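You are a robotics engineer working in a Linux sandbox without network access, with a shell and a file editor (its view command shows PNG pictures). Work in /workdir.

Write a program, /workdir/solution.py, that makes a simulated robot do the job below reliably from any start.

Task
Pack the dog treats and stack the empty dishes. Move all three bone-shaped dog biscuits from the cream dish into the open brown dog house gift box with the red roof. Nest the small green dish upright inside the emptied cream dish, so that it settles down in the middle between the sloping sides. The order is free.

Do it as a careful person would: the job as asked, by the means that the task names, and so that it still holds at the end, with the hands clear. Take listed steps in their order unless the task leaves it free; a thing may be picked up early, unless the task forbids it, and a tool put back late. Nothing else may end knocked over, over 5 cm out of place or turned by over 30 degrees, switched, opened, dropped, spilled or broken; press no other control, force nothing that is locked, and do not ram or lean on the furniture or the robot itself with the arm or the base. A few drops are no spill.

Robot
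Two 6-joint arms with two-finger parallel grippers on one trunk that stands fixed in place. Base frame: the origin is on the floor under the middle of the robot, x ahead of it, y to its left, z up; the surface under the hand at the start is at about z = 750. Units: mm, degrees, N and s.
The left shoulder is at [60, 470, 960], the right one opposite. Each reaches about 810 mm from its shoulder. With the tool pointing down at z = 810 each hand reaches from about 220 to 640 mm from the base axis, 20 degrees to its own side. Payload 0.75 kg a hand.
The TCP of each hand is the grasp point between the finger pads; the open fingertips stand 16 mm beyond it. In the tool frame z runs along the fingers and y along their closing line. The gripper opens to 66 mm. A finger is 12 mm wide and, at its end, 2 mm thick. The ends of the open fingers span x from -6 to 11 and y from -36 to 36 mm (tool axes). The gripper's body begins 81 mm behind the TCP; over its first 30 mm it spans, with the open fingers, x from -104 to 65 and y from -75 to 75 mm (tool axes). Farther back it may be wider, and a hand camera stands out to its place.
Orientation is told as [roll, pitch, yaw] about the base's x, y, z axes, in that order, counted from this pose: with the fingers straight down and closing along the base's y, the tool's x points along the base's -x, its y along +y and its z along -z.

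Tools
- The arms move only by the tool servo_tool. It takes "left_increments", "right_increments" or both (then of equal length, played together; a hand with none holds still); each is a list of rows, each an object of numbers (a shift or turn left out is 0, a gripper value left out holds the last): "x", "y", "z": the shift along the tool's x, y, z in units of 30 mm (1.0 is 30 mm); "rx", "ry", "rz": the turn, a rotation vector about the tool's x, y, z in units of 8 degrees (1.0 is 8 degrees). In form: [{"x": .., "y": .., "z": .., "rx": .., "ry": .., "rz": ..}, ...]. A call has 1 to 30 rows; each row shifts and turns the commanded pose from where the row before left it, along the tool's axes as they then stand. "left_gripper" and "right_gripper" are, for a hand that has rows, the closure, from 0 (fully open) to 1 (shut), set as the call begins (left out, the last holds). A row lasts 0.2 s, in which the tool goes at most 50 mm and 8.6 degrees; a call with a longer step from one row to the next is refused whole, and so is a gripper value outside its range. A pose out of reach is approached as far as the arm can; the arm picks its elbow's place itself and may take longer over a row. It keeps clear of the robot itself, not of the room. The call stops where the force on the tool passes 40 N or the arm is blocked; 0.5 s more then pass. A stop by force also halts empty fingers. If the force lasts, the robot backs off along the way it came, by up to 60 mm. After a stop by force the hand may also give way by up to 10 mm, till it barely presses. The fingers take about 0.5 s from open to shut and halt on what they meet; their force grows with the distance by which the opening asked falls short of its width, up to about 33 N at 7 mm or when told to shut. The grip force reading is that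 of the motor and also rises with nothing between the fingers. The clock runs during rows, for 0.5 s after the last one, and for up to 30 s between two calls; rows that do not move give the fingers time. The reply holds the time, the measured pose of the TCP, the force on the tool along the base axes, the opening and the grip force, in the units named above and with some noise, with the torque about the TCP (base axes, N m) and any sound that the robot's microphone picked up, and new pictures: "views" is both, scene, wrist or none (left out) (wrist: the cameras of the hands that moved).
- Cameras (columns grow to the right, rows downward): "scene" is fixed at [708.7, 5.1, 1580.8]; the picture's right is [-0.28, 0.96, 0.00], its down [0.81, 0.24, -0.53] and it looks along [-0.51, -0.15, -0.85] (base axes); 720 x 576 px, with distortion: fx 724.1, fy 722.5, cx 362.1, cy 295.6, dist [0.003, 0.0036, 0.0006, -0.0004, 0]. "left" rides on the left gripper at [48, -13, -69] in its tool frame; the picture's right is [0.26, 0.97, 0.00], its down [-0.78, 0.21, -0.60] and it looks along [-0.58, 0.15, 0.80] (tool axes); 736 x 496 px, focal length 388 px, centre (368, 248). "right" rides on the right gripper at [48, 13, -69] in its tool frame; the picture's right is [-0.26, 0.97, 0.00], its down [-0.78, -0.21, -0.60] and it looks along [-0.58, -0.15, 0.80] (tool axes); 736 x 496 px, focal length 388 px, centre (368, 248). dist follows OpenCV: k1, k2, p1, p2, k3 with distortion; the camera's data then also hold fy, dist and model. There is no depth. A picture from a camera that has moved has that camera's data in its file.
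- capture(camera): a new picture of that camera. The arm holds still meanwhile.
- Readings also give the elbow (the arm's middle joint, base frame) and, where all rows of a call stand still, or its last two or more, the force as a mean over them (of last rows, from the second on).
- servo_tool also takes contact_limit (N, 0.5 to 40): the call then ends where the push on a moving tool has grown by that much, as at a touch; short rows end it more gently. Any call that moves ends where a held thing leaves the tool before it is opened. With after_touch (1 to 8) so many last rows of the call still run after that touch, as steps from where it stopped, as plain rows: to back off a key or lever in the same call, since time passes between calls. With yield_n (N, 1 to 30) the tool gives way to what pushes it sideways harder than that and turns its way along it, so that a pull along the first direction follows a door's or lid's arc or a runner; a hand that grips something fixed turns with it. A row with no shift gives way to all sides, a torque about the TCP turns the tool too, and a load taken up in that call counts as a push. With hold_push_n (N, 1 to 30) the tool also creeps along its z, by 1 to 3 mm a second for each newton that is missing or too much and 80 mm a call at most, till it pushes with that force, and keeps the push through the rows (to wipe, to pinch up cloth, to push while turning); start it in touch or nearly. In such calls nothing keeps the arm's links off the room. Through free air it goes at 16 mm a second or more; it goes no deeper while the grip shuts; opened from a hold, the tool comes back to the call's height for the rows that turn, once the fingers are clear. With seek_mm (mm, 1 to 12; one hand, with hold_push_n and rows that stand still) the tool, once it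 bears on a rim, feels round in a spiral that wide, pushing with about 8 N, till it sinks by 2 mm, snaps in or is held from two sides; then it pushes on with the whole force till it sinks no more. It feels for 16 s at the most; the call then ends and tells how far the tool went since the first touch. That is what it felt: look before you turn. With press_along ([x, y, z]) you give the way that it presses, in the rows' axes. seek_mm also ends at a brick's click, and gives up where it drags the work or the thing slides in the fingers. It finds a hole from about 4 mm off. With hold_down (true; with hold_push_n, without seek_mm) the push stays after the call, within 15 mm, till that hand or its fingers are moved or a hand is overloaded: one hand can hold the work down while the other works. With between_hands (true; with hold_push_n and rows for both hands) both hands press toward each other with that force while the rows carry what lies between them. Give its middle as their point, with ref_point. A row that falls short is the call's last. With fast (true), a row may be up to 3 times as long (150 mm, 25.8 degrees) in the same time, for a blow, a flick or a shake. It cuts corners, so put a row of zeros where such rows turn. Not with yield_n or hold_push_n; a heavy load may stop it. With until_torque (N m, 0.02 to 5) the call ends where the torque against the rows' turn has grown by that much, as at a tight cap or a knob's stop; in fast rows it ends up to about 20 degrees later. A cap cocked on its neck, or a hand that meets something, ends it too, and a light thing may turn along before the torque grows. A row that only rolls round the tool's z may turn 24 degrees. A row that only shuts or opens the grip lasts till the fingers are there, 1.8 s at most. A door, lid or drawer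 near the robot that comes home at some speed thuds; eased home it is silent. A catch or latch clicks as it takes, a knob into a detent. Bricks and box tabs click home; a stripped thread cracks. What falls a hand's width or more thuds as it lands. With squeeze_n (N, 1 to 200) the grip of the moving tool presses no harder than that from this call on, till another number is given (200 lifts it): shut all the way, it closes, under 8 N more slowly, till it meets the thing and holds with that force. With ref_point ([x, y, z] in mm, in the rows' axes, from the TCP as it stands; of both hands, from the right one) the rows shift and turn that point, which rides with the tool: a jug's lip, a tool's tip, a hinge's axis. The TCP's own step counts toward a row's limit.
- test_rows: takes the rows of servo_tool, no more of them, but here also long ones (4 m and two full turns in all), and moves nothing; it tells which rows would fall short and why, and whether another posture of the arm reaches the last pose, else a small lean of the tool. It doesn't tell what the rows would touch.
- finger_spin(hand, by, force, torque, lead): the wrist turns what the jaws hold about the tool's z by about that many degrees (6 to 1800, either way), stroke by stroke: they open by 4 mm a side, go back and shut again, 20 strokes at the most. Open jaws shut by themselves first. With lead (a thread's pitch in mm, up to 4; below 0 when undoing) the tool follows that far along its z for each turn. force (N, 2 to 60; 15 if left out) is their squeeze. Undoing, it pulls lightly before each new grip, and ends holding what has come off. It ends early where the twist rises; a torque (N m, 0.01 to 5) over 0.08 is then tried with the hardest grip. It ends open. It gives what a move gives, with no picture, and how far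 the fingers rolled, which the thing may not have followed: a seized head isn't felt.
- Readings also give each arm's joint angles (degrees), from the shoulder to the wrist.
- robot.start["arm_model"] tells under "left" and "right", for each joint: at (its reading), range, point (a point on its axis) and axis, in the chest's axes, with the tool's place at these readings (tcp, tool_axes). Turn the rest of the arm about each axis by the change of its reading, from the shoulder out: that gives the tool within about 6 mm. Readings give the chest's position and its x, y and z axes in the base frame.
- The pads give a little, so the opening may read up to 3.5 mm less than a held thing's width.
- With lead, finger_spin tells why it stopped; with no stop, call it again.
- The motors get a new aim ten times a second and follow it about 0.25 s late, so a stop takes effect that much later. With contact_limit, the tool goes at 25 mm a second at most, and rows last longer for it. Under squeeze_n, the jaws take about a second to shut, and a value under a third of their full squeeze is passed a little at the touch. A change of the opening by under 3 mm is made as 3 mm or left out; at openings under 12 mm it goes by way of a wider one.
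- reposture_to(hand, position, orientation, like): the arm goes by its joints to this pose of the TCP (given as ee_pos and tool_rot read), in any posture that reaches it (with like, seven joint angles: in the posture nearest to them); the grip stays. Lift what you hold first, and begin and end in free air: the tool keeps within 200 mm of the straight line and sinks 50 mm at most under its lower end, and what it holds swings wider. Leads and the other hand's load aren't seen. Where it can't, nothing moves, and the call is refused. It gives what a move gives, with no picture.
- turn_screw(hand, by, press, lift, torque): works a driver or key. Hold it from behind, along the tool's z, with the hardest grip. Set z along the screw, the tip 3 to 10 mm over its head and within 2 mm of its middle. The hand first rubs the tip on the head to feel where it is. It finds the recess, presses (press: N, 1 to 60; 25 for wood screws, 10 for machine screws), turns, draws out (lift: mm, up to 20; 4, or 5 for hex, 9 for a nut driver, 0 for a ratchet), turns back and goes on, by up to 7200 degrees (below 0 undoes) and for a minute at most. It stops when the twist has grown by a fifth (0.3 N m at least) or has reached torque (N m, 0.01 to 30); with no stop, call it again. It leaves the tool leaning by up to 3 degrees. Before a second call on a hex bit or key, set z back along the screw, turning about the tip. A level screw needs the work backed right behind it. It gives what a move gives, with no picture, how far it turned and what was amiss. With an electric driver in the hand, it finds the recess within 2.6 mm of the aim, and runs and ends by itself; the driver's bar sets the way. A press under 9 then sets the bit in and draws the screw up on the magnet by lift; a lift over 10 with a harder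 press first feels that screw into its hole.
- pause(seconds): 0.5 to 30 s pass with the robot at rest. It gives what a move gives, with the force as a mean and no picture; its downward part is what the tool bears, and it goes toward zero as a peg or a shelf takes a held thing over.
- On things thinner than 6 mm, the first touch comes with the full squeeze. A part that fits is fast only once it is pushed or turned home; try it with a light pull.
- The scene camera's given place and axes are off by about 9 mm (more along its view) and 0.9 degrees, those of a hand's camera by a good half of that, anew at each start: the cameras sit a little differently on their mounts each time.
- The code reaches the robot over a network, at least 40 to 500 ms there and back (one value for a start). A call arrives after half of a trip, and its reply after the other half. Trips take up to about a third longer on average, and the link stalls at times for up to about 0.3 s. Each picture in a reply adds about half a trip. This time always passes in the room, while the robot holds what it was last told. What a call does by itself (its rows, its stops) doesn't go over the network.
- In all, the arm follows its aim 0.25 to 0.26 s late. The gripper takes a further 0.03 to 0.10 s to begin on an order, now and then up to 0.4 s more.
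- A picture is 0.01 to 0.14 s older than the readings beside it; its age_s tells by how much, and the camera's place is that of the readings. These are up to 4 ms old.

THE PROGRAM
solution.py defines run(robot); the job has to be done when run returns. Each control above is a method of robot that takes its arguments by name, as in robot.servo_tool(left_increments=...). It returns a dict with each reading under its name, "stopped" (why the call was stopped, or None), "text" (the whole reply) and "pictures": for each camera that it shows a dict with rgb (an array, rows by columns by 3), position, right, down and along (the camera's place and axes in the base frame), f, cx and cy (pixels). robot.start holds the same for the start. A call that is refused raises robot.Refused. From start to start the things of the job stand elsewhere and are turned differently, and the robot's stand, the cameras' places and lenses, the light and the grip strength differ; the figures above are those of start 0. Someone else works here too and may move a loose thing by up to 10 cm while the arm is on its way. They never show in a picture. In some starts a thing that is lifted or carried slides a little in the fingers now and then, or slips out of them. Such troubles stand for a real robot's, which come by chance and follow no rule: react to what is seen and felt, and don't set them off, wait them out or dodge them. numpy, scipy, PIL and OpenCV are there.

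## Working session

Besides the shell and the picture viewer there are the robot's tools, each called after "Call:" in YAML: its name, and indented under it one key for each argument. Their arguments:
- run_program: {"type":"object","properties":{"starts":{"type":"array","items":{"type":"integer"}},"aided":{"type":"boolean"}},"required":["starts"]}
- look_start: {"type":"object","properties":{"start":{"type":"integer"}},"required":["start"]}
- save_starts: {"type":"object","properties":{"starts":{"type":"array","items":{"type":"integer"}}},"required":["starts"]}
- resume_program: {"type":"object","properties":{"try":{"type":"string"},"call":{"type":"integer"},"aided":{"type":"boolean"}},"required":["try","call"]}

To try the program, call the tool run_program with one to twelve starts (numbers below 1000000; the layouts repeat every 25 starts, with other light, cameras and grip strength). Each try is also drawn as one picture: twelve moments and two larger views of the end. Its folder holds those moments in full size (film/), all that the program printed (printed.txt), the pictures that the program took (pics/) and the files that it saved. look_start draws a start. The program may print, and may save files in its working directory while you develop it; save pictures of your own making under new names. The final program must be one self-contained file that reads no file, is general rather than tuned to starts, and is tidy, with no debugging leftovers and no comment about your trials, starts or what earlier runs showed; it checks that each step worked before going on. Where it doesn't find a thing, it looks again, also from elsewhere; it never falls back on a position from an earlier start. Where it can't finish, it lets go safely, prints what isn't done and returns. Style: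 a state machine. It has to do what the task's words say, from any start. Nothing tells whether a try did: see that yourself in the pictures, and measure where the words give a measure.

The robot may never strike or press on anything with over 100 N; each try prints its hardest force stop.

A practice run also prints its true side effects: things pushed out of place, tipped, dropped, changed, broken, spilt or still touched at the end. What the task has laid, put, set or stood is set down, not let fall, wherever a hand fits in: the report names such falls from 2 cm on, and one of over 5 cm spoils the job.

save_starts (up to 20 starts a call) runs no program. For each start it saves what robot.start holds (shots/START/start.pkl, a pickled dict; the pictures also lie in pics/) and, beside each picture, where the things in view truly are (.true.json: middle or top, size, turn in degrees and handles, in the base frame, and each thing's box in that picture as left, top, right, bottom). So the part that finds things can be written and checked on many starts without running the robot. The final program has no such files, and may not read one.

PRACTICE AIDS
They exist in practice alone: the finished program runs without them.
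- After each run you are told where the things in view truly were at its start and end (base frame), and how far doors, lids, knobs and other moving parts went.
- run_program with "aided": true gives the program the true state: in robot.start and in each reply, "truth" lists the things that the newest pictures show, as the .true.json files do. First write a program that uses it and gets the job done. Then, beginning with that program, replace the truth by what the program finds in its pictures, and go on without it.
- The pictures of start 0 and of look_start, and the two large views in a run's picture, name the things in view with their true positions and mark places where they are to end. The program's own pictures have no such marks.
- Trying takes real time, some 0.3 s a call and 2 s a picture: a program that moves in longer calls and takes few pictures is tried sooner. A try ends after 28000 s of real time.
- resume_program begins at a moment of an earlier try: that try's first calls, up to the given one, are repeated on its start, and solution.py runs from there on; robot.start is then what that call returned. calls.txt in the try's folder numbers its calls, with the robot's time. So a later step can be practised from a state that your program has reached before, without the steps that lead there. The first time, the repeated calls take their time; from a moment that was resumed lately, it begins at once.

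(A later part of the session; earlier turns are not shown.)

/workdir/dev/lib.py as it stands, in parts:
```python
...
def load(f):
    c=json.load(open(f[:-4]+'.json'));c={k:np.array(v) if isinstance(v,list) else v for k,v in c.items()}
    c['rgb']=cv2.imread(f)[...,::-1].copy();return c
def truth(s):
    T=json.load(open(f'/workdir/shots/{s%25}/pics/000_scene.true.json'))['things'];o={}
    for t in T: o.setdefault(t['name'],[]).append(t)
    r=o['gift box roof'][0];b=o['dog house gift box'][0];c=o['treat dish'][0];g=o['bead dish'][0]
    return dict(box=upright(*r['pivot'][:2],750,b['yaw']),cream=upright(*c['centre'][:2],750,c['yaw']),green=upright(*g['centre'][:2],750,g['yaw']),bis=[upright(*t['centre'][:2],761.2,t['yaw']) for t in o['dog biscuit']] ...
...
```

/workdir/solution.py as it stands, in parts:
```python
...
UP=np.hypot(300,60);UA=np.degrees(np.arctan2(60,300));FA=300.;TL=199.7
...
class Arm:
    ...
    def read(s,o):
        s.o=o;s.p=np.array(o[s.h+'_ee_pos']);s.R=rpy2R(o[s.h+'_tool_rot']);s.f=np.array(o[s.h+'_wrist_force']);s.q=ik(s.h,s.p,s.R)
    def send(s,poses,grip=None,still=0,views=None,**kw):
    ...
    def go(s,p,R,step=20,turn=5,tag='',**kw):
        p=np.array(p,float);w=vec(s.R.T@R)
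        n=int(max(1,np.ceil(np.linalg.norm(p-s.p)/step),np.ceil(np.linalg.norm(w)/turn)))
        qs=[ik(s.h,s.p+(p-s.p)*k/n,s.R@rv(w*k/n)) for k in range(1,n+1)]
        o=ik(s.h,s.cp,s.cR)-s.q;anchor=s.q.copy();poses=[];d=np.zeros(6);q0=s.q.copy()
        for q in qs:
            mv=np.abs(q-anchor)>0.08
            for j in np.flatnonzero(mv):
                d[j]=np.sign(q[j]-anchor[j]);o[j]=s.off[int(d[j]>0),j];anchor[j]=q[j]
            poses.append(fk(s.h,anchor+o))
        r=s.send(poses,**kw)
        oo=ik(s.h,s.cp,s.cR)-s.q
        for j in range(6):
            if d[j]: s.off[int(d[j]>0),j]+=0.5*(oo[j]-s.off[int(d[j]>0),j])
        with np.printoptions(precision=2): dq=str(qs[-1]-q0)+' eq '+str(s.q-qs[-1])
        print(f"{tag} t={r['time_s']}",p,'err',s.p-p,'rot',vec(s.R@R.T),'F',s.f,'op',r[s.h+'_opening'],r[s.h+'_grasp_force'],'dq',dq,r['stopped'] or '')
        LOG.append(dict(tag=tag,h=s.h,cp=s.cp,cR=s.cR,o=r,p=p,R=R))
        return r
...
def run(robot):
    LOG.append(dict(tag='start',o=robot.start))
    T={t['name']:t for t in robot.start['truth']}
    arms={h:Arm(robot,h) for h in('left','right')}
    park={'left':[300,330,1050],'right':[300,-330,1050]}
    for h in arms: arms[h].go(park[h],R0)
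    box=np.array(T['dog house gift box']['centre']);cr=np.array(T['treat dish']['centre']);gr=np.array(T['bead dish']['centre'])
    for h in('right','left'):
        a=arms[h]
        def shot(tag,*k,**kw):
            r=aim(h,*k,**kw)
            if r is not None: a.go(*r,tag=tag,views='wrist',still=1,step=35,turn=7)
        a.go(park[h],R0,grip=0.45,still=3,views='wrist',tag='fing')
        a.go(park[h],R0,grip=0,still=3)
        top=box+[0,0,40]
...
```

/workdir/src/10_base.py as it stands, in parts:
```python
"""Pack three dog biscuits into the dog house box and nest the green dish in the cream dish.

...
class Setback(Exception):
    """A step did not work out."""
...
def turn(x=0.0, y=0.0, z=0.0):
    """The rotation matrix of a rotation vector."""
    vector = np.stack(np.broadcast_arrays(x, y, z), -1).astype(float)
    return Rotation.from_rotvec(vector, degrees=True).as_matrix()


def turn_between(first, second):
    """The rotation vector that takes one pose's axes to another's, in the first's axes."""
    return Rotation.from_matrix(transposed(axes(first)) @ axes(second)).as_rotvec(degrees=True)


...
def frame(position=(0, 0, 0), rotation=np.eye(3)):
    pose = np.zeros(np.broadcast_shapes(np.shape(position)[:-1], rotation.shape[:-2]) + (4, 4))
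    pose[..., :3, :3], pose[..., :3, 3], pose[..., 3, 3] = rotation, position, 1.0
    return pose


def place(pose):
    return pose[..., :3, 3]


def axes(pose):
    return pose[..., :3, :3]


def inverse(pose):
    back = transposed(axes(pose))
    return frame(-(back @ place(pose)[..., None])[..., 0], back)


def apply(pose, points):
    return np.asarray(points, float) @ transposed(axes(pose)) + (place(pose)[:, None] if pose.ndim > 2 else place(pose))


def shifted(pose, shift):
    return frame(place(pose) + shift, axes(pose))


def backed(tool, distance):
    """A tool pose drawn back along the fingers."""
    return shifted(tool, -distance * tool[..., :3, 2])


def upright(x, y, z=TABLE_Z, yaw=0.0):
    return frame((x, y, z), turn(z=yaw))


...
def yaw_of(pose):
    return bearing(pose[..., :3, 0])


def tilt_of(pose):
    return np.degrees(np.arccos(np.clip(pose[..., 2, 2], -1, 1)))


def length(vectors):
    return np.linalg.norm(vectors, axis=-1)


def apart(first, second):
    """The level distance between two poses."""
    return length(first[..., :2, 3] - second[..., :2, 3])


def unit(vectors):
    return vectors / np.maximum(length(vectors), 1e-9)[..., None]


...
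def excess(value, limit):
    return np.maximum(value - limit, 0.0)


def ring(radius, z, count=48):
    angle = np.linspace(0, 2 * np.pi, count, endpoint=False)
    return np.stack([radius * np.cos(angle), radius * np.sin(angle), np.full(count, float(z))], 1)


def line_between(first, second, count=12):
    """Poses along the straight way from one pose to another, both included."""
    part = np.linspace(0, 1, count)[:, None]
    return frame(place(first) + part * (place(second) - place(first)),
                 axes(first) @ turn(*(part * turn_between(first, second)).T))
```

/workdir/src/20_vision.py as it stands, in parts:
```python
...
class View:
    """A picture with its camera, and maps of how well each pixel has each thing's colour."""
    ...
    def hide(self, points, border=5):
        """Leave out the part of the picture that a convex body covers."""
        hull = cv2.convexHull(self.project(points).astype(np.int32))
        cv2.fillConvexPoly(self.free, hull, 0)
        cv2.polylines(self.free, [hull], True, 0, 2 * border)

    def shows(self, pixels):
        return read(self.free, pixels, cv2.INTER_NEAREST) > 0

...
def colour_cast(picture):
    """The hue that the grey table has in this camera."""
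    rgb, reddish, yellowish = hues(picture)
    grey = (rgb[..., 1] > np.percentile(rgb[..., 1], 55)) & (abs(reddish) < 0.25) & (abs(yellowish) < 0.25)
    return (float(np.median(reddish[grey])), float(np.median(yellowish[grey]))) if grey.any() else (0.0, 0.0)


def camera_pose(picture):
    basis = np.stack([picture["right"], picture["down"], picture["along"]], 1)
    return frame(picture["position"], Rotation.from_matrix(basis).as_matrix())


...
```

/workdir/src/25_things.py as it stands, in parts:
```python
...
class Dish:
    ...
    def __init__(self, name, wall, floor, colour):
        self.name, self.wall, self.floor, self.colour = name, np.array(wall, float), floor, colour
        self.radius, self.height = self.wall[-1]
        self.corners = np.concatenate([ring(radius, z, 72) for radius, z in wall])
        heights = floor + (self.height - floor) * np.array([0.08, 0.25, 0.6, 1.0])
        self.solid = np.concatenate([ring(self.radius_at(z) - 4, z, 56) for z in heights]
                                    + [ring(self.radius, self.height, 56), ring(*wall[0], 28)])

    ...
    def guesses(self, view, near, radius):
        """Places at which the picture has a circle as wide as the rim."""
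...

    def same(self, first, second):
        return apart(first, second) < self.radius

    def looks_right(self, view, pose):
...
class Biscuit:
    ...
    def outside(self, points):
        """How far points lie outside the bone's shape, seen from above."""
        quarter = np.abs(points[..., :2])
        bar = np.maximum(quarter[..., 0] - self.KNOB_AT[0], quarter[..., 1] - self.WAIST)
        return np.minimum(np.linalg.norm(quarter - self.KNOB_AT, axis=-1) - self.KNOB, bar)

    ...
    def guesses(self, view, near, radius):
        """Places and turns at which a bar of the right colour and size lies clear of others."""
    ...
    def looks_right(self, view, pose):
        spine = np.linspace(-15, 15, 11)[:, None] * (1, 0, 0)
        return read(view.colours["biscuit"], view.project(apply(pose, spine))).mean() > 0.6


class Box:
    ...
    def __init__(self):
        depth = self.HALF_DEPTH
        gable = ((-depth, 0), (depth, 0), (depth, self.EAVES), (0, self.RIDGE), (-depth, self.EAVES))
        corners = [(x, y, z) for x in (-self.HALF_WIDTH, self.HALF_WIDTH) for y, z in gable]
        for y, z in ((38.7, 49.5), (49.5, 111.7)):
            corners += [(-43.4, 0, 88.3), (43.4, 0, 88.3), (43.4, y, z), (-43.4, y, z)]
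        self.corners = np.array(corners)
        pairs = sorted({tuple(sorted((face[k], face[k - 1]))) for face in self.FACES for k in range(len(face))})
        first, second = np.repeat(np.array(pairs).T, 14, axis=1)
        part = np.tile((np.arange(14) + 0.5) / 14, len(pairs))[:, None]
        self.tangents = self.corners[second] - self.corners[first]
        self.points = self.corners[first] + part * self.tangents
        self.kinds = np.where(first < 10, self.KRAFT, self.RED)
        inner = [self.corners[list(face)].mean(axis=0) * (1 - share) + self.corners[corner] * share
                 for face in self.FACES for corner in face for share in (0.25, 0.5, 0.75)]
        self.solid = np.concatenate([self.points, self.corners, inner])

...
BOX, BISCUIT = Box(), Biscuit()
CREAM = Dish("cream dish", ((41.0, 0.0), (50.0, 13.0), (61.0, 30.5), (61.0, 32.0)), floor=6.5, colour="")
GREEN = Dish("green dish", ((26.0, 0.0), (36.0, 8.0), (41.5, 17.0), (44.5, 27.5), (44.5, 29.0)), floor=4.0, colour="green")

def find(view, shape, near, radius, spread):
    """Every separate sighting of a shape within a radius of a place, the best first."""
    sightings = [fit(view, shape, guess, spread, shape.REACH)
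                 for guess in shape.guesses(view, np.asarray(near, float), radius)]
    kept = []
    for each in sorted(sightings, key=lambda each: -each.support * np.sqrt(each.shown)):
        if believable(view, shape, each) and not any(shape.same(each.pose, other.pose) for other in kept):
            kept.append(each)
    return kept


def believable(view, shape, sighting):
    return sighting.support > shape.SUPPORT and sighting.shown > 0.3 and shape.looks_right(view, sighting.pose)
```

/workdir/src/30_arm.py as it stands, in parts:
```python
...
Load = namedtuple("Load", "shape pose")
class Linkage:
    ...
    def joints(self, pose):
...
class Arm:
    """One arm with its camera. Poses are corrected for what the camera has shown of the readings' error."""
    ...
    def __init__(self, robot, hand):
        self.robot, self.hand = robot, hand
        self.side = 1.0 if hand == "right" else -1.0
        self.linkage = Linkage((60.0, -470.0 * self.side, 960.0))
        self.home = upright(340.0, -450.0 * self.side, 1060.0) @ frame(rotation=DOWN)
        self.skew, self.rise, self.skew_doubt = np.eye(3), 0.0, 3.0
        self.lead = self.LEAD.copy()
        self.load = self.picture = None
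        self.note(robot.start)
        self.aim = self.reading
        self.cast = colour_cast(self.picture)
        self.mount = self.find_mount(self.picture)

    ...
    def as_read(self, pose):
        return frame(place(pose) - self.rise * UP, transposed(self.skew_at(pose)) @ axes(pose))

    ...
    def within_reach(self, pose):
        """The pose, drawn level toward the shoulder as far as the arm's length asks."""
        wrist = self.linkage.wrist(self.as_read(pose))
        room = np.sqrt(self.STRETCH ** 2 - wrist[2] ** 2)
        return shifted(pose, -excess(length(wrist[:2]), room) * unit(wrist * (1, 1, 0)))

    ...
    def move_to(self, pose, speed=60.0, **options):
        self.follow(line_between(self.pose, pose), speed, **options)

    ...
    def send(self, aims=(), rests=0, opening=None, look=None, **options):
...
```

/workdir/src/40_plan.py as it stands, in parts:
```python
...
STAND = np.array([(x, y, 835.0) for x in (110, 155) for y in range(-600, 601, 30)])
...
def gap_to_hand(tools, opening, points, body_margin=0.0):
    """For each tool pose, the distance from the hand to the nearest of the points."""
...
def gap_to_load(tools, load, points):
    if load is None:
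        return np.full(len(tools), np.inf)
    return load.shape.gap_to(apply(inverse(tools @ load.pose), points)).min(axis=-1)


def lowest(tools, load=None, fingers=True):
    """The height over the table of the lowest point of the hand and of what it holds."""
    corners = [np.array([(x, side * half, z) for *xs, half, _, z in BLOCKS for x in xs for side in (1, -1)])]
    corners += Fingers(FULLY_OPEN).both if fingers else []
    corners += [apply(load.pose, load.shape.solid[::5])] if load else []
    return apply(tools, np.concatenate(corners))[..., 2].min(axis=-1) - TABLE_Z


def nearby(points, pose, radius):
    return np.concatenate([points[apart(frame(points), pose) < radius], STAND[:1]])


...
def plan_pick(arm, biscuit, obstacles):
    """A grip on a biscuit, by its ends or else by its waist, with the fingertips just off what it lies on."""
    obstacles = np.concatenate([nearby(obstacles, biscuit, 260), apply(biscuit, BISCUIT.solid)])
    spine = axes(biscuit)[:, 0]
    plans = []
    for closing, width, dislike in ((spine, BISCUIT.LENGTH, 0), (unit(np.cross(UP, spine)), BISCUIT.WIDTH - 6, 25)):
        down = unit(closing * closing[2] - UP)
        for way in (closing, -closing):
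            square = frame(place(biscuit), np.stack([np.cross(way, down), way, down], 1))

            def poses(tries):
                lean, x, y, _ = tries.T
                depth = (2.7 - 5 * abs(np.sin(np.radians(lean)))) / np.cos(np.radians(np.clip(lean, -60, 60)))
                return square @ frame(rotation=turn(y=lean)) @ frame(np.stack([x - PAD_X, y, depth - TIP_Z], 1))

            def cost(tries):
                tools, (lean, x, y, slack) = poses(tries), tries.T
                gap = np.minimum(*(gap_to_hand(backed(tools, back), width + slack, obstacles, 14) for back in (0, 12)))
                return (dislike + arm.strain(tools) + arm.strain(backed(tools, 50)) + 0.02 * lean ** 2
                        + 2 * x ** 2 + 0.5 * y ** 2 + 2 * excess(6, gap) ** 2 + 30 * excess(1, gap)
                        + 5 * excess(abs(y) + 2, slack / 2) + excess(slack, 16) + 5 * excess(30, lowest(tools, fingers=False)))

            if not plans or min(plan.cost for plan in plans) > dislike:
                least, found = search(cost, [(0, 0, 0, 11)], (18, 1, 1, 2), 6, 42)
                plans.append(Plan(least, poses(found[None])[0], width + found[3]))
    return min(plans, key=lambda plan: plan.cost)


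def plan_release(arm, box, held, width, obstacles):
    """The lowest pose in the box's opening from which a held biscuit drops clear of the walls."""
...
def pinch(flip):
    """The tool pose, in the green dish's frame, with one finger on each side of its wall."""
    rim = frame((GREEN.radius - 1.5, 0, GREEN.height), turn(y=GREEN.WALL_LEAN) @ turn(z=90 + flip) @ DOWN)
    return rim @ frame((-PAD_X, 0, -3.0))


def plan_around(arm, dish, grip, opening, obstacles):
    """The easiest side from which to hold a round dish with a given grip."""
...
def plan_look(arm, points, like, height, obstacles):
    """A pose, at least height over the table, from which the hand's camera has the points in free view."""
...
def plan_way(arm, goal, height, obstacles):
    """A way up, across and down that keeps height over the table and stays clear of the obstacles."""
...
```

```bash
cd /workdir && python3 - <<'E'
p='/workdir/src/40_plan.py';s=open(p).read()
s=s.replace("obstacles = np.concatenate([nearby(obstacles, biscuit, 260), apply(biscuit, BISCUIT.solid)])\n    spine = axes(biscuit)[:, 0]","obstacles, spine = nearby(obstacles, biscuit, 260), axes(biscuit)[:, 0]")
s=s.replace("(unit(np.cross(UP, spine)), BISCUIT.WIDTH - 6, 25)","(unit(np.cross(UP, spine)), 2 * BISCUIT.WAIST + 2, 25)")
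s=s.replace('''0.02 * lean ** 2
                        + 2 * x ** 2 + 0.5 * y ** 2 + 2 * excess(6, gap) ** 2 + 30 * excess(1, gap)
                        + 5 * excess(abs(y) + 2, slack / 2) + excess(slack, 16) + 5 * excess(30, lowest(tools, fingers=False)))
''','''0.04 * lean ** 2
                        + 3 * x ** 2 + 0.2 * y ** 2 + excess(4, gap) ** 2 + 30 * excess(0.5, gap) + 0.1 * slack
                        + 2 * excess(6, slack / 2 - abs(y)) ** 2 + 5 * excess(30, lowest(tools, fingers=False)))
''')
s=s.replace("[(0, 0, 0, 11)], (18, 1, 1, 2), 6, 42)","[(0, 0, 0, 12)], (14, 0.7, 1, 2), 8, 42)")
open(p,'w').write(s)
E
cat > src/50_job.py <<'E'


# ---------------------------------------------------------------------------- what is where

WORK_MIDDLE, WORK_RADIUS = np.array([450.0, -40.0, TABLE_Z]), 430.0
BISCUIT_COUNT = 3
# A carried thing and the hand pass this high over the table.
OVER_BOX, OVER_DISHES = BOX.TOP + 20, CREAM.height + 14


class Table:
    """The poses of the things as last seen, and the ways of seeing them."""

    def __init__(self, robot):
        self.robot = robot
        self.things, self.biscuits = {}, []
        self.cast = colour_cast(robot.start["pictures"]["scene"])
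        self.shift, self.aligned = np.zeros(3), False

    def obstacles(self, *left_out):
        return np.concatenate([STAND] + [apply(pose, shape.solid) for shape, pose in self.things.items()
                                         if shape not in left_out])

    def scene(self, reply=None):
        picture = (reply or self.robot.capture(camera="scene"))["pictures"]["scene"]
        return View(picture, shifted(camera_pose(picture), self.shift), self.cast)

    def watch(self, view, shapes):
        """Take over from the fixed camera the things that are new or that have been moved."""
        for shape in shapes:
            found = find(view, shape, WORK_MIDDLE, WORK_RADIUS, (15, 15, 3 if self.aligned else 12, 0.5, 0.5, 15))
            known = self.things.get(shape)
            if found and (known is None or found[0].support > 0.75 and differs(shape, known, found[0].pose, 20 if self.aligned else 45)):
                pose = found[0].pose
                self.things[shape] = upright(*place(pose)[:2], yaw=yaw_of(pose))

    def align(self, view, shape):
        """Shift the fixed camera so that it agrees with what a hand has just seen of a thing."""
        found = find(view, shape, place(self.things[shape]), 45, (15, 15, 12, 0.5, 0.5, 15))
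        if found and found[0].support > 0.8 and found[0].shown > 0.8:
            correction = place(self.things[shape]) - place(found[0].pose)
            self.shift, self.aligned = self.shift + correction, True
            view.pose = shifted(view.pose, correction)

    def floor_under(self, pose):
        for dish in (GREEN, CREAM):
            if dish in self.things and apart(self.things[dish], pose) < dish.radius - 6:
                return place(self.things[dish])[2] + dish.floor
        return TABLE_Z

    def find_biscuits(self, view, near, radius):
        """The biscuits outside the box that a picture shows."""
        if BOX in self.things:
            view.hide(apply(self.things[BOX], BOX.corners), border=2)
        sightings = []
        for guess in BISCUIT.guesses(view, near, radius):
            sight = place(guess) - place(view.pose)
            guess = shifted(guess, sight * (self.floor_under(guess) + BISCUIT.THICKNESS / 2 - place(guess)[2]) / sight[2])
            best = fit(view, BISCUIT, guess, (5, 5, 1, 0.3, 0.3, 15), BISCUIT.REACH)
            if best.support < 0.85:
                for other in (guess, guess @ frame((0, 0, 4), turn(x=90))):
                    loose = fit(view, BISCUIT, shifted(other, 3 * UP), (5, 5, 5, 12, 12, 15), BISCUIT.REACH)
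                    best = max(best, loose._replace(support=loose.support - 0.1), key=lambda each: each.support)
            sightings.append(best)
        return [each.pose for each in distinct(view, BISCUIT, sightings)]

    def update_biscuits(self, view, near, radius):
        """Replace the known biscuits around a place by those that the picture shows there."""
        found = self.find_biscuits(view, near, radius)
        self.biscuits = found + [pose for pose in self.biscuits if apart(pose, frame(near)) > radius
                                 and all(apart(pose, other) > 14 for other in found)]
        return found


def differs(shape, first, second, limit):
    return apart(first, second) > limit or shape is BOX and length(turn_between(first, second)) > 0.7 * limit


# ---------------------------------------------------------------------------- the job

class Job:
    """The state machine. Each state is a method that returns the next state, or None at the end."""

    SETBACKS_ALLOWED = 14

    def __init__(self, robot):
        self.table = Table(robot)
        self.things = self.table.things
        self.arms = [Arm(robot, hand) for hand in ("right", "left")]
        self.arm = self.arms[0]
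        self.plan = self.target = self.way_out = None
        self.packed = self.setbacks = 0
        self.nested = False

    def run(self):
        state = self.survey
        while state:
            try:
                print(state.__name__)
                state = state()
            except Setback as setback:
                print(f"setback: {setback}")
                self.setbacks += 1
                state = self.recover if self.setbacks < self.SETBACKS_ALLOWED else None

    # -- getting about and looking

    def travel(self, goal, **options):
        arm = self.arm
        with_dish = arm.load and arm.load.shape is GREEN
        way = plan_way(arm, goal, OVER_DISHES if with_dish else OVER_BOX, self.table.obstacles())
        arm.follow(way, 90 if arm.load else 140, **options)

    def park(self):
        if apart(self.arm.pose, self.arm.home) > 20:
            self.travel(self.arm.home)

    def use(self, arm):
        if arm is not self.arm:
            self.park()
            self.arm = arm
        if not arm.levelled:
            self.inspect(BOX)

    def look_at(self, points, like=None, look="wrist"):
        arm = self.arm
        self.travel(plan_look(arm, points, arm.pose if like is None else like, OVER_BOX, self.table.obstacles()), look=look)

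    def inspect(self, shape, like=None):
        """Look at a thing from above with the hand's camera, till it is seen whole where it was expected."""
        arm, table = self.arm, self.table
        for _ in range(3):
            expected = self.things[shape]
            self.look_at(apply(expected, shape.landmarks), like, look="both")
            scene = table.scene(arm.reply)
            tilt = (1.5 if arm.levelled else 4.0) if shape is BOX else 0.15
            found = find(arm.view(), shape, place(expected), 140, (15, 15, 8, tilt, tilt, 15))
            if found:
                self.things[shape] = arm.level_by(found[0].pose)
                arm.levelled |= shape is BOX
                table.align(scene, shape)
            table.watch(scene, [each for each in self.things if not (found and each is shape)])
            if found and (found[0].shown > 0.9 or apart(expected, self.things[shape]) < 25):
                return self.things[shape]
            if not found and self.things[shape] is expected:
                break
        del self.things[shape]
        raise Setback(f"the {shape.name} is not where it was expected")

    def close_in(self, thing, standoff, relocate):
        """Hover before the planned pose, and let the plan follow the thing till the two agree."""
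        arm, relative = self.arm, inverse(thing) @ self.plan.pose
        self.way_out = backed(self.plan.pose, standoff)
        self.travel_near(self.way_out, look="wrist", opening=None if arm.load else self.plan.opening)
        for _ in range(3):
            thing = relocate(thing)
            self.plan = self.plan._replace(pose=thing @ relative)
            self.way_out = backed(self.plan.pose, standoff)
            if length(place(arm.pose) - place(self.way_out)) < 6:
                break
            arm.move_to(self.way_out, look="wrist")
        else:
            thing = relocate(thing)
            self.plan = self.plan._replace(pose=thing @ relative)
        return thing

    def travel_near(self, goal, **options):
        arm = self.arm
        above = arm.within_reach(backed(goal, 30))
        with_dish = arm.load and arm.load.shape is GREEN
        way = plan_way(arm, above, OVER_DISHES if with_dish else OVER_BOX, self.table.obstacles())
        arm.follow(np.concatenate([way, line_between(above, goal)]), 90, **options)

    def advance(self):
        """The last stretch along the fingers, in two parts so that the second mends the first's error."""
        arm, goal = self.arm, self.plan.pose
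        arm.follow(np.concatenate([line_between(arm.pose, backed(goal, 28)), line_between(backed(goal, 28), backed(goal, 11))]), 50)
        arm.move_to(goal, 25)

    def withdraw(self, **options):
        way_out, self.way_out = self.way_out, None
        self.arm.move_to(way_out, 50, **options)

    def follow_thing(self, shape, doubt):
        """A relocation for close_in, of the box or a dish."""
        def relocate(expected):
            view = self.arm.view()
            seen = fit(view, shape, expected, (5, 5, 2, doubt, doubt, 3), 6.0)
            if seen.support < shape.SUPPORT or seen.shown < 0.15 or differs(shape, expected, seen.pose, 15):
                raise Setback(f"the {shape.name} is no longer where it was")
            self.things[shape] = seen.pose
            return seen.pose
        return relocate

    def measure_load(self, spread, reach):
        """See how the held thing sits in the fingers; False if it isn't seen there."""
        arm = self.arm
        view = arm.view(with_load=True)
        seen = fit(view, arm.load.shape, arm.pose @ arm.load.pose, spread, reach)
        if seen.support > 0.55 and arm.load.shape.looks_right(view, seen.pose):
            arm.load = arm.load._replace(pose=inverse(arm.pose) @ seen.pose)
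            return True
        return False

    # -- states

    def survey(self):
        for self.arm in self.arms:
            self.park()
        view = self.table.scene()
        self.table.watch(view, (BOX, CREAM, GREEN))
        self.table.biscuits = self.table.find_biscuits(view, WORK_MIDDLE, WORK_RADIUS)
        return self.reach_biscuit if self.table.biscuits else self.reach_dish

    def reach_biscuit(self):
        table = self.table

        def effort(arm):
            pick = plan_pick(arm, table.biscuits[0], table.obstacles())
            held = inverse(pick.pose) @ table.biscuits[0]
            release = plan_release(arm, self.things[BOX], held, BISCUIT.width_along(held), table.obstacles(BOX))
            return pick.cost + release.cost - (15 if arm is self.arm and arm.levelled else 0)

        self.use(min(self.arms, key=effort))
        arm, biscuit = self.arm, table.biscuits[0]
        like = plan_pick(arm, biscuit, table.obstacles()).pose
        if apart(biscuit, self.things[CREAM]) < CREAM.radius + 20:
            before = self.things[CREAM]
            middle = place(self.inspect(CREAM, like))
            table.biscuits = [pose for pose in table.biscuits if apart(pose, before) > CREAM.radius + 20]
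        else:
            middle = place(biscuit)
            self.look_at(middle + ring(50, 0, 12), like)
        found = table.update_biscuits(arm.view(), middle, 80)
        if not found:
            raise Setback("no biscuit where one was expected")
        plans = [plan_pick(arm, pose, np.concatenate([table.obstacles()] + [apply(other, BISCUIT.solid) for other in found if other is not pose]))
                 for pose in found]
        choice = int(np.argmin([plan.cost for plan in plans]))
        self.plan = plans[choice]

        def relocate(expected):
            view = arm.view()
            if apart(expected, self.things[CREAM]) < CREAM.radius:
                dish = fit(view, CREAM, self.things[CREAM], (5, 5, 2, 0.1, 0.1, 1), 5.0)
                if believable(view, CREAM, dish):
                    self.things[CREAM] = arm.level_by(dish.pose)
            seen = [pose for pose in table.find_biscuits(arm.view(), place(expected), 12) if apart(pose, expected) < 10]
            if not seen:
                raise Setback("the biscuit is no longer where it was")
            return BISCUIT.nearest_twin(seen[0], expected)

        self.target = self.close_in(found[choice], 45, relocate)
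        table.biscuits = [pose for pose in table.biscuits if pose is not found[choice]]
        return self.take_biscuit

    def take_biscuit(self):
        arm = self.arm
        self.advance()
        arm.send(rests=7, opening=0, squeeze_n=12)
        held = inverse(arm.pose) @ self.target
        arm.load = Load(BISCUIT, shifted(held, (0, -place(held)[1], 0)))
        self.withdraw(look="wrist")
        if arm.opening < 2.5:
            raise Setback("the fingers closed on nothing")
        self.measure_load((3, 3, 2, 5, 5, 10), 3.0)
        return self.reach_box

    def reach_box(self):
        arm = self.arm

        def plan():
            return plan_release(arm, self.things[BOX], arm.load.pose, arm.opening + 1.5, self.table.obstacles(BOX))

        box = self.inspect(BOX, plan().pose)
        self.measure_load((3, 3, 2, 5, 5, 10), 3.0)
        self.plan = plan()
        rims = apply(box, BOX.solid)
        for standoff in range(35, 110, 5):
            entry = backed(self.plan.pose, standoff)[None]
            if min(gap_to_hand(entry, self.plan.opening, rims), gap_to_load(entry, arm.load, rims)) > 15:
                break
        self.close_in(box, standoff, self.follow_thing(BOX, 1.0))
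        return self.release_biscuit

    def release_biscuit(self):
        arm = self.arm
        self.advance()
        arm.load = None
        arm.send(rests=4, opening=self.plan.opening)
        self.packed += 1
        self.withdraw(look="wrist")
        return self.reach_biscuit if self.table.biscuits else self.survey

    def reach_dish(self):
        table = self.table

        def choose(arms):
            nest = shifted(self.things[CREAM], CREAM.floor * UP)
            options = [(plan_around(arm, self.things[GREEN], pinch(flip), 28, table.obstacles(GREEN)),
                        plan_around(arm, nest, pinch(flip), 13, table.obstacles(GREEN)), arm)
                       for arm in arms for flip in (0, 180)]
            return min(options, key=lambda option: option[0].cost + option[1].cost)

        self.use(choose(self.arms)[2])
        dish = self.inspect(GREEN, choose([self.arm])[0].pose)
        self.plan = choose([self.arm])[0]
        self.target = self.close_in(dish, 45, self.follow_thing(GREEN, 0.15))
        return self.take_dish

    def take_dish(self):
        arm = self.arm
        self.advance()
        arm.send(rests=7, opening=0, squeeze_n=25)
        arm.load = Load(GREEN, inverse(self.plan.pose) @ self.target)
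        del self.things[GREEN]
        self.way_out = shifted(arm.pose, 30 * UP)
        self.withdraw(look="both")
        if not self.measure_load((4, 4, 4, 6, 6, 6), 8.0):
            raise Setback("the green dish did not come up")
        return self.reach_nest

    def reach_nest(self):
        arm = self.arm

        def plan():
            nest = shifted(self.things[CREAM], (CREAM.floor - 1) * UP)
            return plan_around(arm, nest, inverse(arm.load.pose), 13, self.table.obstacles())

        cream = self.inspect(CREAM, plan().pose)
        self.measure_load((4, 4, 4, 6, 6, 6), 8.0)
        self.plan = plan()
        self.close_in(cream, 42, self.follow_thing(CREAM, 0.15))
        return self.set_dish

    def set_dish(self):
        arm = self.arm
        self.advance()
        self.things[GREEN] = arm.pose @ arm.load.pose
        arm.load = None
        arm.send(rests=4, opening=self.plan.opening)
        self.withdraw(look="both")
        self.look_at(apply(self.things[CREAM], CREAM.landmarks), look="both")
        self.park()
        return None

    def recover(self):
        arm = self.arm
        if self.way_out is not None:
            self.withdraw()
        if arm.load and arm.load.shape is BISCUIT and arm.opening < 2.5:
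            arm.load = None
        if arm.load:
            return self.reach_box if arm.load.shape is BISCUIT else self.reach_nest
        return self.survey


def run(robot):
    Job(robot).run()
E
python3 - <<'E'
p='/workdir/src/25_things.py';s=open(p).read()
s=s[:s.index("def find(")]+'''def find(view, shape, near, radius, spread):
    """Every sighting of a shape within a radius of a place, the best first."""
    return distinct(view, shape, [fit(view, shape, guess, spread, shape.REACH) for guess in shape.guesses(view, near, radius)])


def distinct(view, shape, sightings):
    kept = []
    for each in sorted(sightings, key=lambda each: -each.support * np.sqrt(each.shown)):
        if believable(view, shape, each) and not any(shape.same(each.pose, other.pose) for other in kept):
            kept.append(each)
    return kept


def believable(view, shape, sighting):
    return sighting.support > shape.SUPPORT and sighting.shown > 0.3 and shape.looks_right(view, sighting.pose)
'''
s=s.replace('''        heights = floor + (self''','''        self.landmarks = ring(self.radius + 12, self.height, 20)
        heights = floor + (self''')
s=s.replace('''        self.corners = np.array(corners)
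''','''        self.corners = np.array(corners)
        self.landmarks = 1.12 * self.corners
''')
s=s.replace('''    def same(self, first, second):
        return self.outside(''','''    def width_along(self, held):
        """How far apart the biscuit keeps the fingers."""
        return self.LENGTH if abs(held[1, 0]) > 0.7 else 2 * self.WAIST

    def nearest_twin(self, pose, like):
        """Of the pose and the same turned end for end, the one nearer to another."""
        return pose if axes(pose)[:, 0] @ axes(like)[:, 0] > 0 else pose @ frame(rotation=turn(z=180))

    def same(self, first, second):
        return self.outside(''')
open(p,'w').write(s)
p='/workdir/src/30_arm.py';s=open(p).read()
s=s.replace("self.skew, self.rise, self.skew_doubt = np.eye(3), 0.0, 3.0","self.skew, self.rise, self.levelled = np.eye(3), 0.0, False")
open(p,'w').write(s)
E
cat > dev/debug_tail.py <<'E'


# ---- development logging
import pickle, time, traceback
np.set_printoptions(precision=1, suppress=True, linewidth=200)
LOG = []; TXT = []; CALLS = [0]; CUR = {}
_print = print
def say(*a): TXT.append(' '.join(str(x) for x in a))
def print(*a):
    say('##', *a)
    if str(a[0]).split()[0].islower() and ' ' not in str(a[0]): return
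    _print(f'[{CALLS[0]}]', *a)
def tr(reply):
    return {t['name'] + (str(i) if t['name'] == 'dog biscuit' else ''): t for i, t in enumerate(reply.get('truth') or []) if t['name'] in ('dog biscuit', 'dog house gift box', 'bead dish', 'treat dish', 'gift box roof')}
class Spy:
    def __init__(s, r): s.r = r; s.start = r.start; s.Refused = r.Refused
    def __getattr__(s, n):
        def call(**k):
            o = getattr(s.r, n)(**k); CALLS[0] += 1
            if o['stopped'] or 'sound' in o['text'].lower() or 'thud' in o['text']: say('   TEXT', o['text'][:300].replace('\n', ' | '), '...', o['text'][-200:].replace('\n', ' | '))
            if o.get('truth'): say('   truth', {k[:9]+k[-1]: (t['centre'], t.get('yaw'), t.get('tilt')) for k, t in tr(o).items() if k != 'gift box roof'})
            return o
        return call
_follow = Arm.follow
def follow(s, way, speed, **k):
    q0 = s.linkage.joints(s.reading)
    try: _follow(s, way, speed, **k)
    finally:
        q = s.linkage.joints(s.reading)
        say(f'[{CALLS[0]}] t={s.reply["time_s"]:.0f} {s.hand[0]} to', place(way[-1]), 'err', place(s.pose) - place(way[-1]), 'rot', length(turn_between(s.pose, way[-1])).round(1), 'q', q.round(), 'F', np.array(s.reply[s.hand + '_wrist_force']).round(), 'op', s.opening, s.reply[s.hand + '_grasp_force'])
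        LOG.append(dict(kind='move', hand=s.hand, way=s.linkage.joints(s.as_read(way)), q0=q0, q=q, aim=s.linkage.joints(s.aim), stopped=s.reply['stopped'], load=s.load and s.load.shape is GREEN))
Arm.follow = follow
_view = View.__init__
def vinit(s, picture, pose, cast):
    _view(s, picture, pose, cast); s.key = (int(np.asarray(picture['rgb'])[::7, ::7].astype(np.int64).sum())); s.cast = cast; s.call = CALLS[0]; s.scene = 'fy' in picture
View.__init__ = vinit
_fit = fit
def fit(view, shape, guess, spread, reach):
    r = _fit(view, shape, guess, spread, reach)
    name = {BOX: 'BOX', CREAM: 'CREAM', GREEN: 'GREEN', BISCUIT: 'BISCUIT'}.get(shape)
    if name:
        LOG.append(dict(kind='fit', key=view.key, call=view.call, scene=view.scene, cast=view.cast, view=view.pose.copy(), name=name, guess=guess, pose=r.pose, support=r.support, shown=r.shown, spread=spread, reach=reach, free=np.packbits(view.free) if not view.scene else None, tool=CUR['job'].arm.pose if 'job' in CUR else None))
        if r.support > 0.5 and not view.scene or not view.scene and spread[0] < 10 and name != 'BISCUIT':
            say(f'      {name} {place(r.pose)} d {place(r.pose) - place(guess)} yaw {yaw_of(r.pose):.1f} tilt {tilt_of(r.pose):.1f} sup {r.support:.2f} shown {r.shown:.2f}')
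    return r
_level = Arm.level_by
def level_by(s, seen):
    r = _level(s, seen); say('      level: skew', Rotation.from_matrix(s.skew).as_rotvec(degrees=True), 'rise', round(s.rise, 1), '->', place(r)); return r
Arm.level_by = level_by
_ml = Job.measure_load
def ml(s, *a):
    r = _ml(s, *a); say('      load', r, place(s.arm.load.pose), 'axes x', axes(s.arm.load.pose)[:, 0] * 57.3, 'z', axes(s.arm.load.pose)[:, 2] * 57.3); return r
Job.measure_load = ml
_ci = Job.close_in
def ci(s, thing, standoff, rel):
    say(f'   plan cost {s.plan.cost:.0f} at', place(s.plan.pose), 'lean', round(180 - tilt_of(s.plan.pose)), 'opening', round(s.plan.opening), 'standoff', standoff); return _ci(s, thing, standoff, rel)
Job.close_in = ci
def run(robot):
    t0 = time.time()
    try:
        CUR['job'] = Job(Spy(robot)); CUR['job'].run()
    except Exception:
        say(traceback.format_exc()); _print(traceback.format_exc()[-900:])
    _print('calls', CALLS[0], 'real s', round(time.time() - t0))
    pickle.dump(LOG, open('log.pkl', 'wb')); open('log.txt', 'w').write('\n'.join(TXT) + '\n')
E
cat > build.sh <<'E'
#!/bin/sh
cd /workdir
cat src/*.py > solution.py
[ "$1" = dev ] && cat dev/debug_tail.py >> solution.py
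[ -n "$2" ] && cat "$2" >> solution.py
python3 -c "import ast;ast.parse(open('solution.py').read())" && wc -l solution.py
E
chmod +x build.sh; ./build.sh dev; python3 - <<'E'
import sys;sys.path.insert(0,'/workdir')
from dev.lib import *
class R: pass
R.start=pickle.load(open('/workdir/shots/0/start.pkl','rb'))
a=Arm(R,'right');T=truth(0);t0=time.time()
obs=np.concatenate([STAND,apply(T['box'],BOX.solid),apply(T['cream'],CREAM.solid)])
for sh,n in((BOX,'box'),(CREAM,'cream'),(GREEN,'green')):
    p=plan_look(a,apply(T[n],sh.landmarks),a.pose,OVER_BOX,obs);w=plan_way(a,p,OVER_BOX,obs)
    print(place(p),a.linkage.joints(p),180-tilt_of(p),time.time()-t0)
p=plan_pick(a,T['bis'][2],obs);print(p,180-tilt_of(p.pose))
t=Table(R);v=t.scene(R.start);t.watch(v,(BOX,CREAM,GREEN));print([place(p) for p in t.things.values()],[place(b) for b in t.find_biscuits(v,WORK_MIDDLE,WORK_RADIUS)],time.time()-t0)
E
```

```text
1325 solution.py
[431.5 -56.9 935.7] [48.3 35.6 61.5 -0.7 73.  43.9] 10.000000000000028 0.13556385040283203
[238.2  14.6 953.7] [69.7 34.2 59.9  0.3 86.3 69.5] 0.4472128689438364 0.232896089553833
[ 279.5 -283.9  905.3] [ 40.2  -4.8 126.8   0.1  58.4  39.9] 0.4472128689438364 0.32538866996765137
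Plan(cost=np.float64(6.504640176905533), pose=array([[  1. ,   0. ,  -0. , 317.7],
       [  0. ,  -1. ,  -0. ,  -4.2],
       [ -0. ,   0. ,  -1. , 774.8],
       [  0. ,   0. ,   0. ,   1. ]]), opening=np.float64(49.13618041844672)) 1.5786857793449371
[array([494.1, -42. , 750. ]), array([299.5,  15.8, 750. ]), array([ 316.8, -280.3,  750. ])] [array([277.6,  20.5, 760.9]), array([321.8,  12.5, 761. ]), array([299.7,  16.6, 761. ])] 1.4708199501037598
```

```bash
cd /workdir && wc -l src/*.py dev/debug_tail.py
```

```text
  116 src/10_base.py
  169 src/20_vision.py
  261 src/25_things.py
  177 src/30_arm.py
  178 src/40_plan.py
  359 src/50_job.py
   65 dev/debug_tail.py
 1325 total
```

Call:
run_program:
  starts: [0]
  aided: true

```text
start 0: the program ran to its end; ended at 226 s after 68 calls; force stops 0; side effects: bead dish was dropped, not set down; picture: runs/007_start0/film.png
truly, at the start (base frame, mm): dog biscuit middle [278.0, 4.0, 761.0], turned -87.0 degrees; dog house gift box middle [491.0, -55.0, 794.0], turned 12.0 degrees; dog biscuit middle [300.0, 0.0, 761.0], turned -94.0 degrees; dog biscuit middle [322.0, -4.0, 761.0], turned -88.0 degrees; bead dish middle [321.0, -293.0, 765.0], turned -139.0 degrees; treat dish middle [300.0, 0.0, 766.0], turned -90.0 degrees; gift box roof middle [487.0, -34.0, 850.0], turned to 200.0 degrees (shut 0.0, open 200.0); small acrylic block middle [536.0, -320.0, 762.0], turned -85.0 degrees; stamping platform lid middle [495.0, 240.0, 764.0], turned to -0.3 degrees (shut 0.0, open 180.0); stamping platform middle [499.0, 240.0, 759.0], turned -90.0 degrees; woof word stamp middle [515.0, 235.0, 760.0], turned 90.0 degrees; white card scrap middle [533.0, -190.0, 750.0], its own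 corners [[491.0, -135.0, 750.0], [491.0, -243.0, 750.0], [575.0, -244.0, 750.0], [575.0, -136.0, 750.0]], 100% lying open; dog stamp middle [622.0, -302.0, 769.0], turned -90.0 degrees; large acrylic block middle [623.0, -303.0, 758.0], turned 90.0 degrees; black ink pad middle [629.0, -404.0, 760.0], turned -109.0 degrees; black ink pad lid middle [629.0, -404.0, 755.0], turned -109.0 degrees
truly, at the end (base frame, mm): dog biscuit middle [498.0, -67.0, 773.0], turned 16.0 degrees; dog house gift box middle [491.0, -55.0, 794.0], turned 12.0 degrees; dog biscuit middle [497.0, -71.0, 755.0], turned -166.0 degrees; dog biscuit middle [497.0, -70.0, 764.0], turned 14.0 degrees; bead dish middle [307.0, 116.0, 765.0], turned 101.0 degrees; treat dish middle [301.0, -1.0, 766.0], turned -89.0 degrees; cream card middle [440.0, 430.0, 750.0], its own corners [[400.0, 480.0, 750.0], [407.0, 375.0, 750.0], [481.0, 380.0, 750.0], [473.0, 485.0, 750.0]], 100% lying open; kraft card middle [450.0, 560.0, 750.0], its own corners [[418.0, 615.0, 750.0], [409.0, 511.0, 750.0], [482.0, 504.0, 750.0], [492.0, 609.0, 750.0]], 100% lying open; stamp scrubbing pad middle [470.0, -610.0, 757.0], turned -90.0 degrees; small acrylic block middle [536.0, -320.0, 762.0], turned -85.0 degrees; stamping platform lid middle [495.0, 240.0, 764.0], turned to -0.3 degrees (shut 0.0, open 180.0); stamping platform middle [499.0, 240.0, 759.0], turned -90.0 degrees; woof word stamp middle [515.0, 235.0, 760.0], turned 90.0 degrees; blue card blank middle [600.0, 510.0, 750.0], its own corners [[523.0, 612.0, 750.0], [530.0, 402.0, 750.0], [678.0, 408.0, 750.0], [670.0, 617.0, 750.0]], 100% lying open; black ink pad middle [629.0, -404.0, 760.0], turned -109.0 degrees; black ink pad lid middle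 [629.0, -404.0, 755.0], turned -109.0 degrees
truly, parts that move: gift box roof turns from 0 (shut) to 200 (open) degrees: 200 at the start, 200 to 200 on the way, 200 at the end; stamping platform lid turns from 0 (shut) to 180 (open) degrees: -0.3 at the start, -0.3 to -0.3 on the way, -0.3 at the end
[14] setback: the box is no longer where it was
[60] setback: the right arm stopped: stopped in row 22 (right hand): the held thing left the tool; the commanded pose is now the measured one
calls 68 real s 315
```

```bash
cd /workdir && grep -v "truth" runs/007_start0/log.txt | cut -c1-190 | sed -n '1,48p;150,230p'
```

```text
## survey
[1] t=2 r to [ 340. -450. 1060.] err [-2.4  0.2  3.3] rot 1.1 q [  4. -16. 106.   0.  89.   4.] F [13.  1.  7.] op 66.0 0.0
[2] t=7 l to [ 340.  450. 1060.] err [-3.1  0.9  4.3] rot 1.6 q [ -3. -16. 106.  -1.  89.  -3.] F [12. -2.  6.] op 66.0 0.1
## reach_biscuit
[4] t=14 r to [433.8 -41.9 935.7] err [ 1.  -0.5  0.2] rot 0.7 q [49. 39. 55. -1. 76. 44.] F [-15. -18.  -2.] op 66.0 0.0
      BOX [491.2 -50.9 750.1] d [0.2 6.1 0.1] yaw 13.5 tilt 1.3 sup 1.00 shown 1.00
      BOX [491.2 -50.9 750.1] d [-5.7  0.1  0.1] yaw 13.5 tilt 1.3 sup 1.00 shown 1.00
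      BOX [491.2 -50.9 750.1] d [6.2 6.1 0.1] yaw 13.5 tilt 1.3 sup 1.00 shown 1.00
      BOX [492.  -50.6 750.5] d [-11.    0.4   0.5] yaw 15.1 tilt 1.6 sup 0.72 shown 1.00
      level: skew [-0.5  1.2 -0. ] rise 0.1 -> [490. -55. 750.]
[6] t=24 r to [344.7   1.1 908.8] err [ 0.5 -0.1 -4.7] rot 0.6 q [  59.   39.   61.    1.   74. -124.] F [15. 23. -0.] op 66.0 0.1
      CREAM [300.4   0.2 751. ] d [0.4 1.8 1. ] yaw 0.4 tilt 0.1 sup 1.00 shown 0.88
      level: skew [-0.6  1.3 -0. ] rise -0.9 -> [300.3   0.  750. ]
      BISCUIT [320.7  -3.5 760. ] d [-0.7  0.1 -1. ] yaw 93.3 tilt 0.1 sup 0.98 shown 1.00
      BISCUIT [276.4   3.4 760.1] d [-0.5 -0.5 -0.9] yaw 94.0 tilt 0.0 sup 0.96 shown 1.00
      BISCUIT [298.6  -0.1 760.1] d [-0.6  0.6 -0.9] yaw 86.8 tilt 0.1 sup 0.95 shown 1.00
   plan cost 1 at [302.6  -0.3 773.4] lean 0 opening 49 standoff 45
[8] t=36 r to [302.6  -0.3 818.4] err [0.5 0.2 0.2] rot 0.3 q [62. 43. 70.  1. 65. 66.] F [1. 1. 6.] op 49.0 0.1
      CREAM [297.8   2.  747. ] d [-2.5  2.  -3. ] yaw 0.6 tilt 0.0 sup 1.00 shown 0.40
      level: skew [-0.6  1.3 -0. ] rise 2.1 -> [297.8   2.  750. ]
      BISCUIT [320.2  -1.5 761.5] d [-1.4  1.3  0.5] yaw 93.3 tilt 0.0 sup 1.00 shown 1.00
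      BISCUIT [297.8   2.1 761.7] d [-0.2  0.4  0.7] yaw 87.3 tilt 0.0 sup 0.99 shown 1.00
      BISCUIT [275.4   5.7 761.7] d [-0.5  1.   0.7] yaw 94.4 tilt 0.0 sup 0.98 shown 0.85
## take_biscuit
[9] t=38 r to [301.7   1.9 786. ] err [ 2.1 -1.3  0.4] rot 0.6 q [63. 47. 71.  0. 61. 65.] F [-0. -2.  5.] op 49.0 0.0
[10] t=39 r to [301.8   1.9 775. ] err [ 1.9 -0.1  0.8] rot 0.5 q [63. 48. 71.  0. 60. 65.] F [2. 2. 5.] op 49.0 0.1
[12] t=44 r to [301.7   1.9 820. ] err [-1.3 -2.  -4.3] rot 0.5 q [63. 44. 70.  0. 65. 65.] F [-0. -1. -8.] op 35.5 10.0
      BISCUIT [296.   -0.5 802.4] d [ 1.  -0.5 -0.1] yaw 87.7 tilt 0.3 sup 0.93 shown 0.76
      load True [ 4.4 -0.5 13.3] axes x [ 0.3 57.3 -0.2] z [ -0.1  -0.2 -57.3]
## reach_box
[13] t=51 r to [ 513.  -125.1  990.8] err [-1.4  2.   1.6] rot 0.6 q [ 36.  23.  77.   8.  49. 127.] F [18. 14.  1.] op 35.5 9.6
      BOX [491.5 -56.8 751.6] d [-1.5  1.3  1.6] yaw 13.1 tilt 1.3 sup 1.00 shown 0.89
      BOX [491.5 -56.8 751.6] d [4.5 7.3 1.6] yaw 13.1 tilt 1.3 sup 1.00 shown 0.89
      BOX [491.5 -56.7 751.6] d [-7.5  1.3  1.6] yaw 13.1 tilt 1.3 sup 1.00 shown 0.89
      level: skew [-1.7  2.  -0. ] rise 1.9 -> [491.9 -62.2 750. ]
      BISCUIT [ 516.1 -113.4  981.9] d [ 0.2  1.1 -0.2] yaw -8.6 tilt 29.2 sup 1.00 shown 0.76
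      load True [ 5.3 -0.4 13.9] axes x [-0.1 57.3 -0.2] z [  0.2  -0.2 -57.3]
   plan cost 31 at [498.1 -85.1 820.9] lean 13 opening 44 standoff 40
[14] t=55 r to [499.  -94.4 859.8] err [0.5 0.6 1.1] rot 0.3 q [ 36.  45.  59.  15.  67. 105.] F [2. 1. 5.] op 35.5 9.8
      BOX [491.1 -57.8 751.9] d [-0.8  4.3  1.9] yaw 12.7 tilt 0.2 sup 0.54 shown 0.54
## setback: the box is no longer where it was
## recover
[15] t=56 r to [499.  -94.4 859.8] err [ 0.   0.7 -0.9] rot 0.1 q [ 36.  46.  59.  14.  67. 105.] F [-0. -2.  5.] op 35.5 9.4
## reach_box
[16] t=60 r to [ 514.1 -132.5  990.8] err [-1.  -0.4  0.2] rot 0.3 q [ 34.  21.  80.   9.  47. 126.] F [18. 12.  2.] op 35.5 9.6
      BOX [493.5 -65.8 750.3] d [ 1.6 -0.7  0.3] yaw 13.0 tilt 2.2 sup 0.97 shown 0.86
      BOX [493.5 -65.8 750.3] d [ 1.6 -0.7  0.3] yaw 13.0 tilt 2.3 sup 0.97 shown 0.86
      BOX [493.5 -65.9 750.3] d [-4.4 -0.7  0.3] yaw 13.0 tilt 2.3 sup 0.97 shown 0.86
      level: skew [0.7 1.4 0. ] rise -2.3 -> [294.7   4.9 750. ]
      GREEN [ 273.3   96.1 1004.8] d [-0.3 -0.8 -0.2] yaw -113.9 tilt 1.3 sup 0.02 shown 0.33
      load False [ 3.4 30.3 45.6] axes x [ 24.2 -49.4 -16.2] z [  1.6  18.6 -54.2]
   plan cost 10 at [294.6 -38.8 788.7] lean 19 opening 13 standoff 42
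[62] t=210 r to [294.4 -52.4 828.4] err [0.6 0.5 1.9] rot 0.3 q [ 57.  25. 103.  16.  35.  50.] F [ -7. -12.   4.] op 0.0 20.7
      CREAM [295.6   2.2 749.9] d [ 0.9 -2.7 -0.1] yaw -0.7 tilt 0.0 sup 0.57 shown 0.15
## set_dish
[63] t=211 r to [295.6 -45.  799. ] err [1.1 1.1 0.8] rot 0.1 q [ 57.  30. 102.  18.  32.  49.] F [ -7. -12.   5.] op 0.0 20.8
[64] t=213 r to [295.6 -41.5 788.6] err [0.7 0.7 0.6] rot 0.2 q [ 57.  32. 101.  18.  31.  49.] F [ -7. -12.   5.] op 0.0 20.4
[66] t=217 r to [295.4 -55.1 828.3] err [-0.1  2.5  3. ] rot 0.8 q [ 56.  25. 103.  17.  35.  49.] F [ 8. 14. -8.] op 13.0 0.1
[67] t=220 r to [ 282.8   50.1 1038.2] err [-1.1 -1.7 -2.3] rot 0.6 q [64. 30. 53.  7. 78. 70.] F [-10. -22.  -9.] op 13.0 0.0
[68] t=226 r to [ 340. -450. 1060.] err [-1.4  0.   1.2] rot 1.7 q [  3. -17. 107.   1.  88.   3.] F [14.  2.  5.] op 13.0 0.0
```

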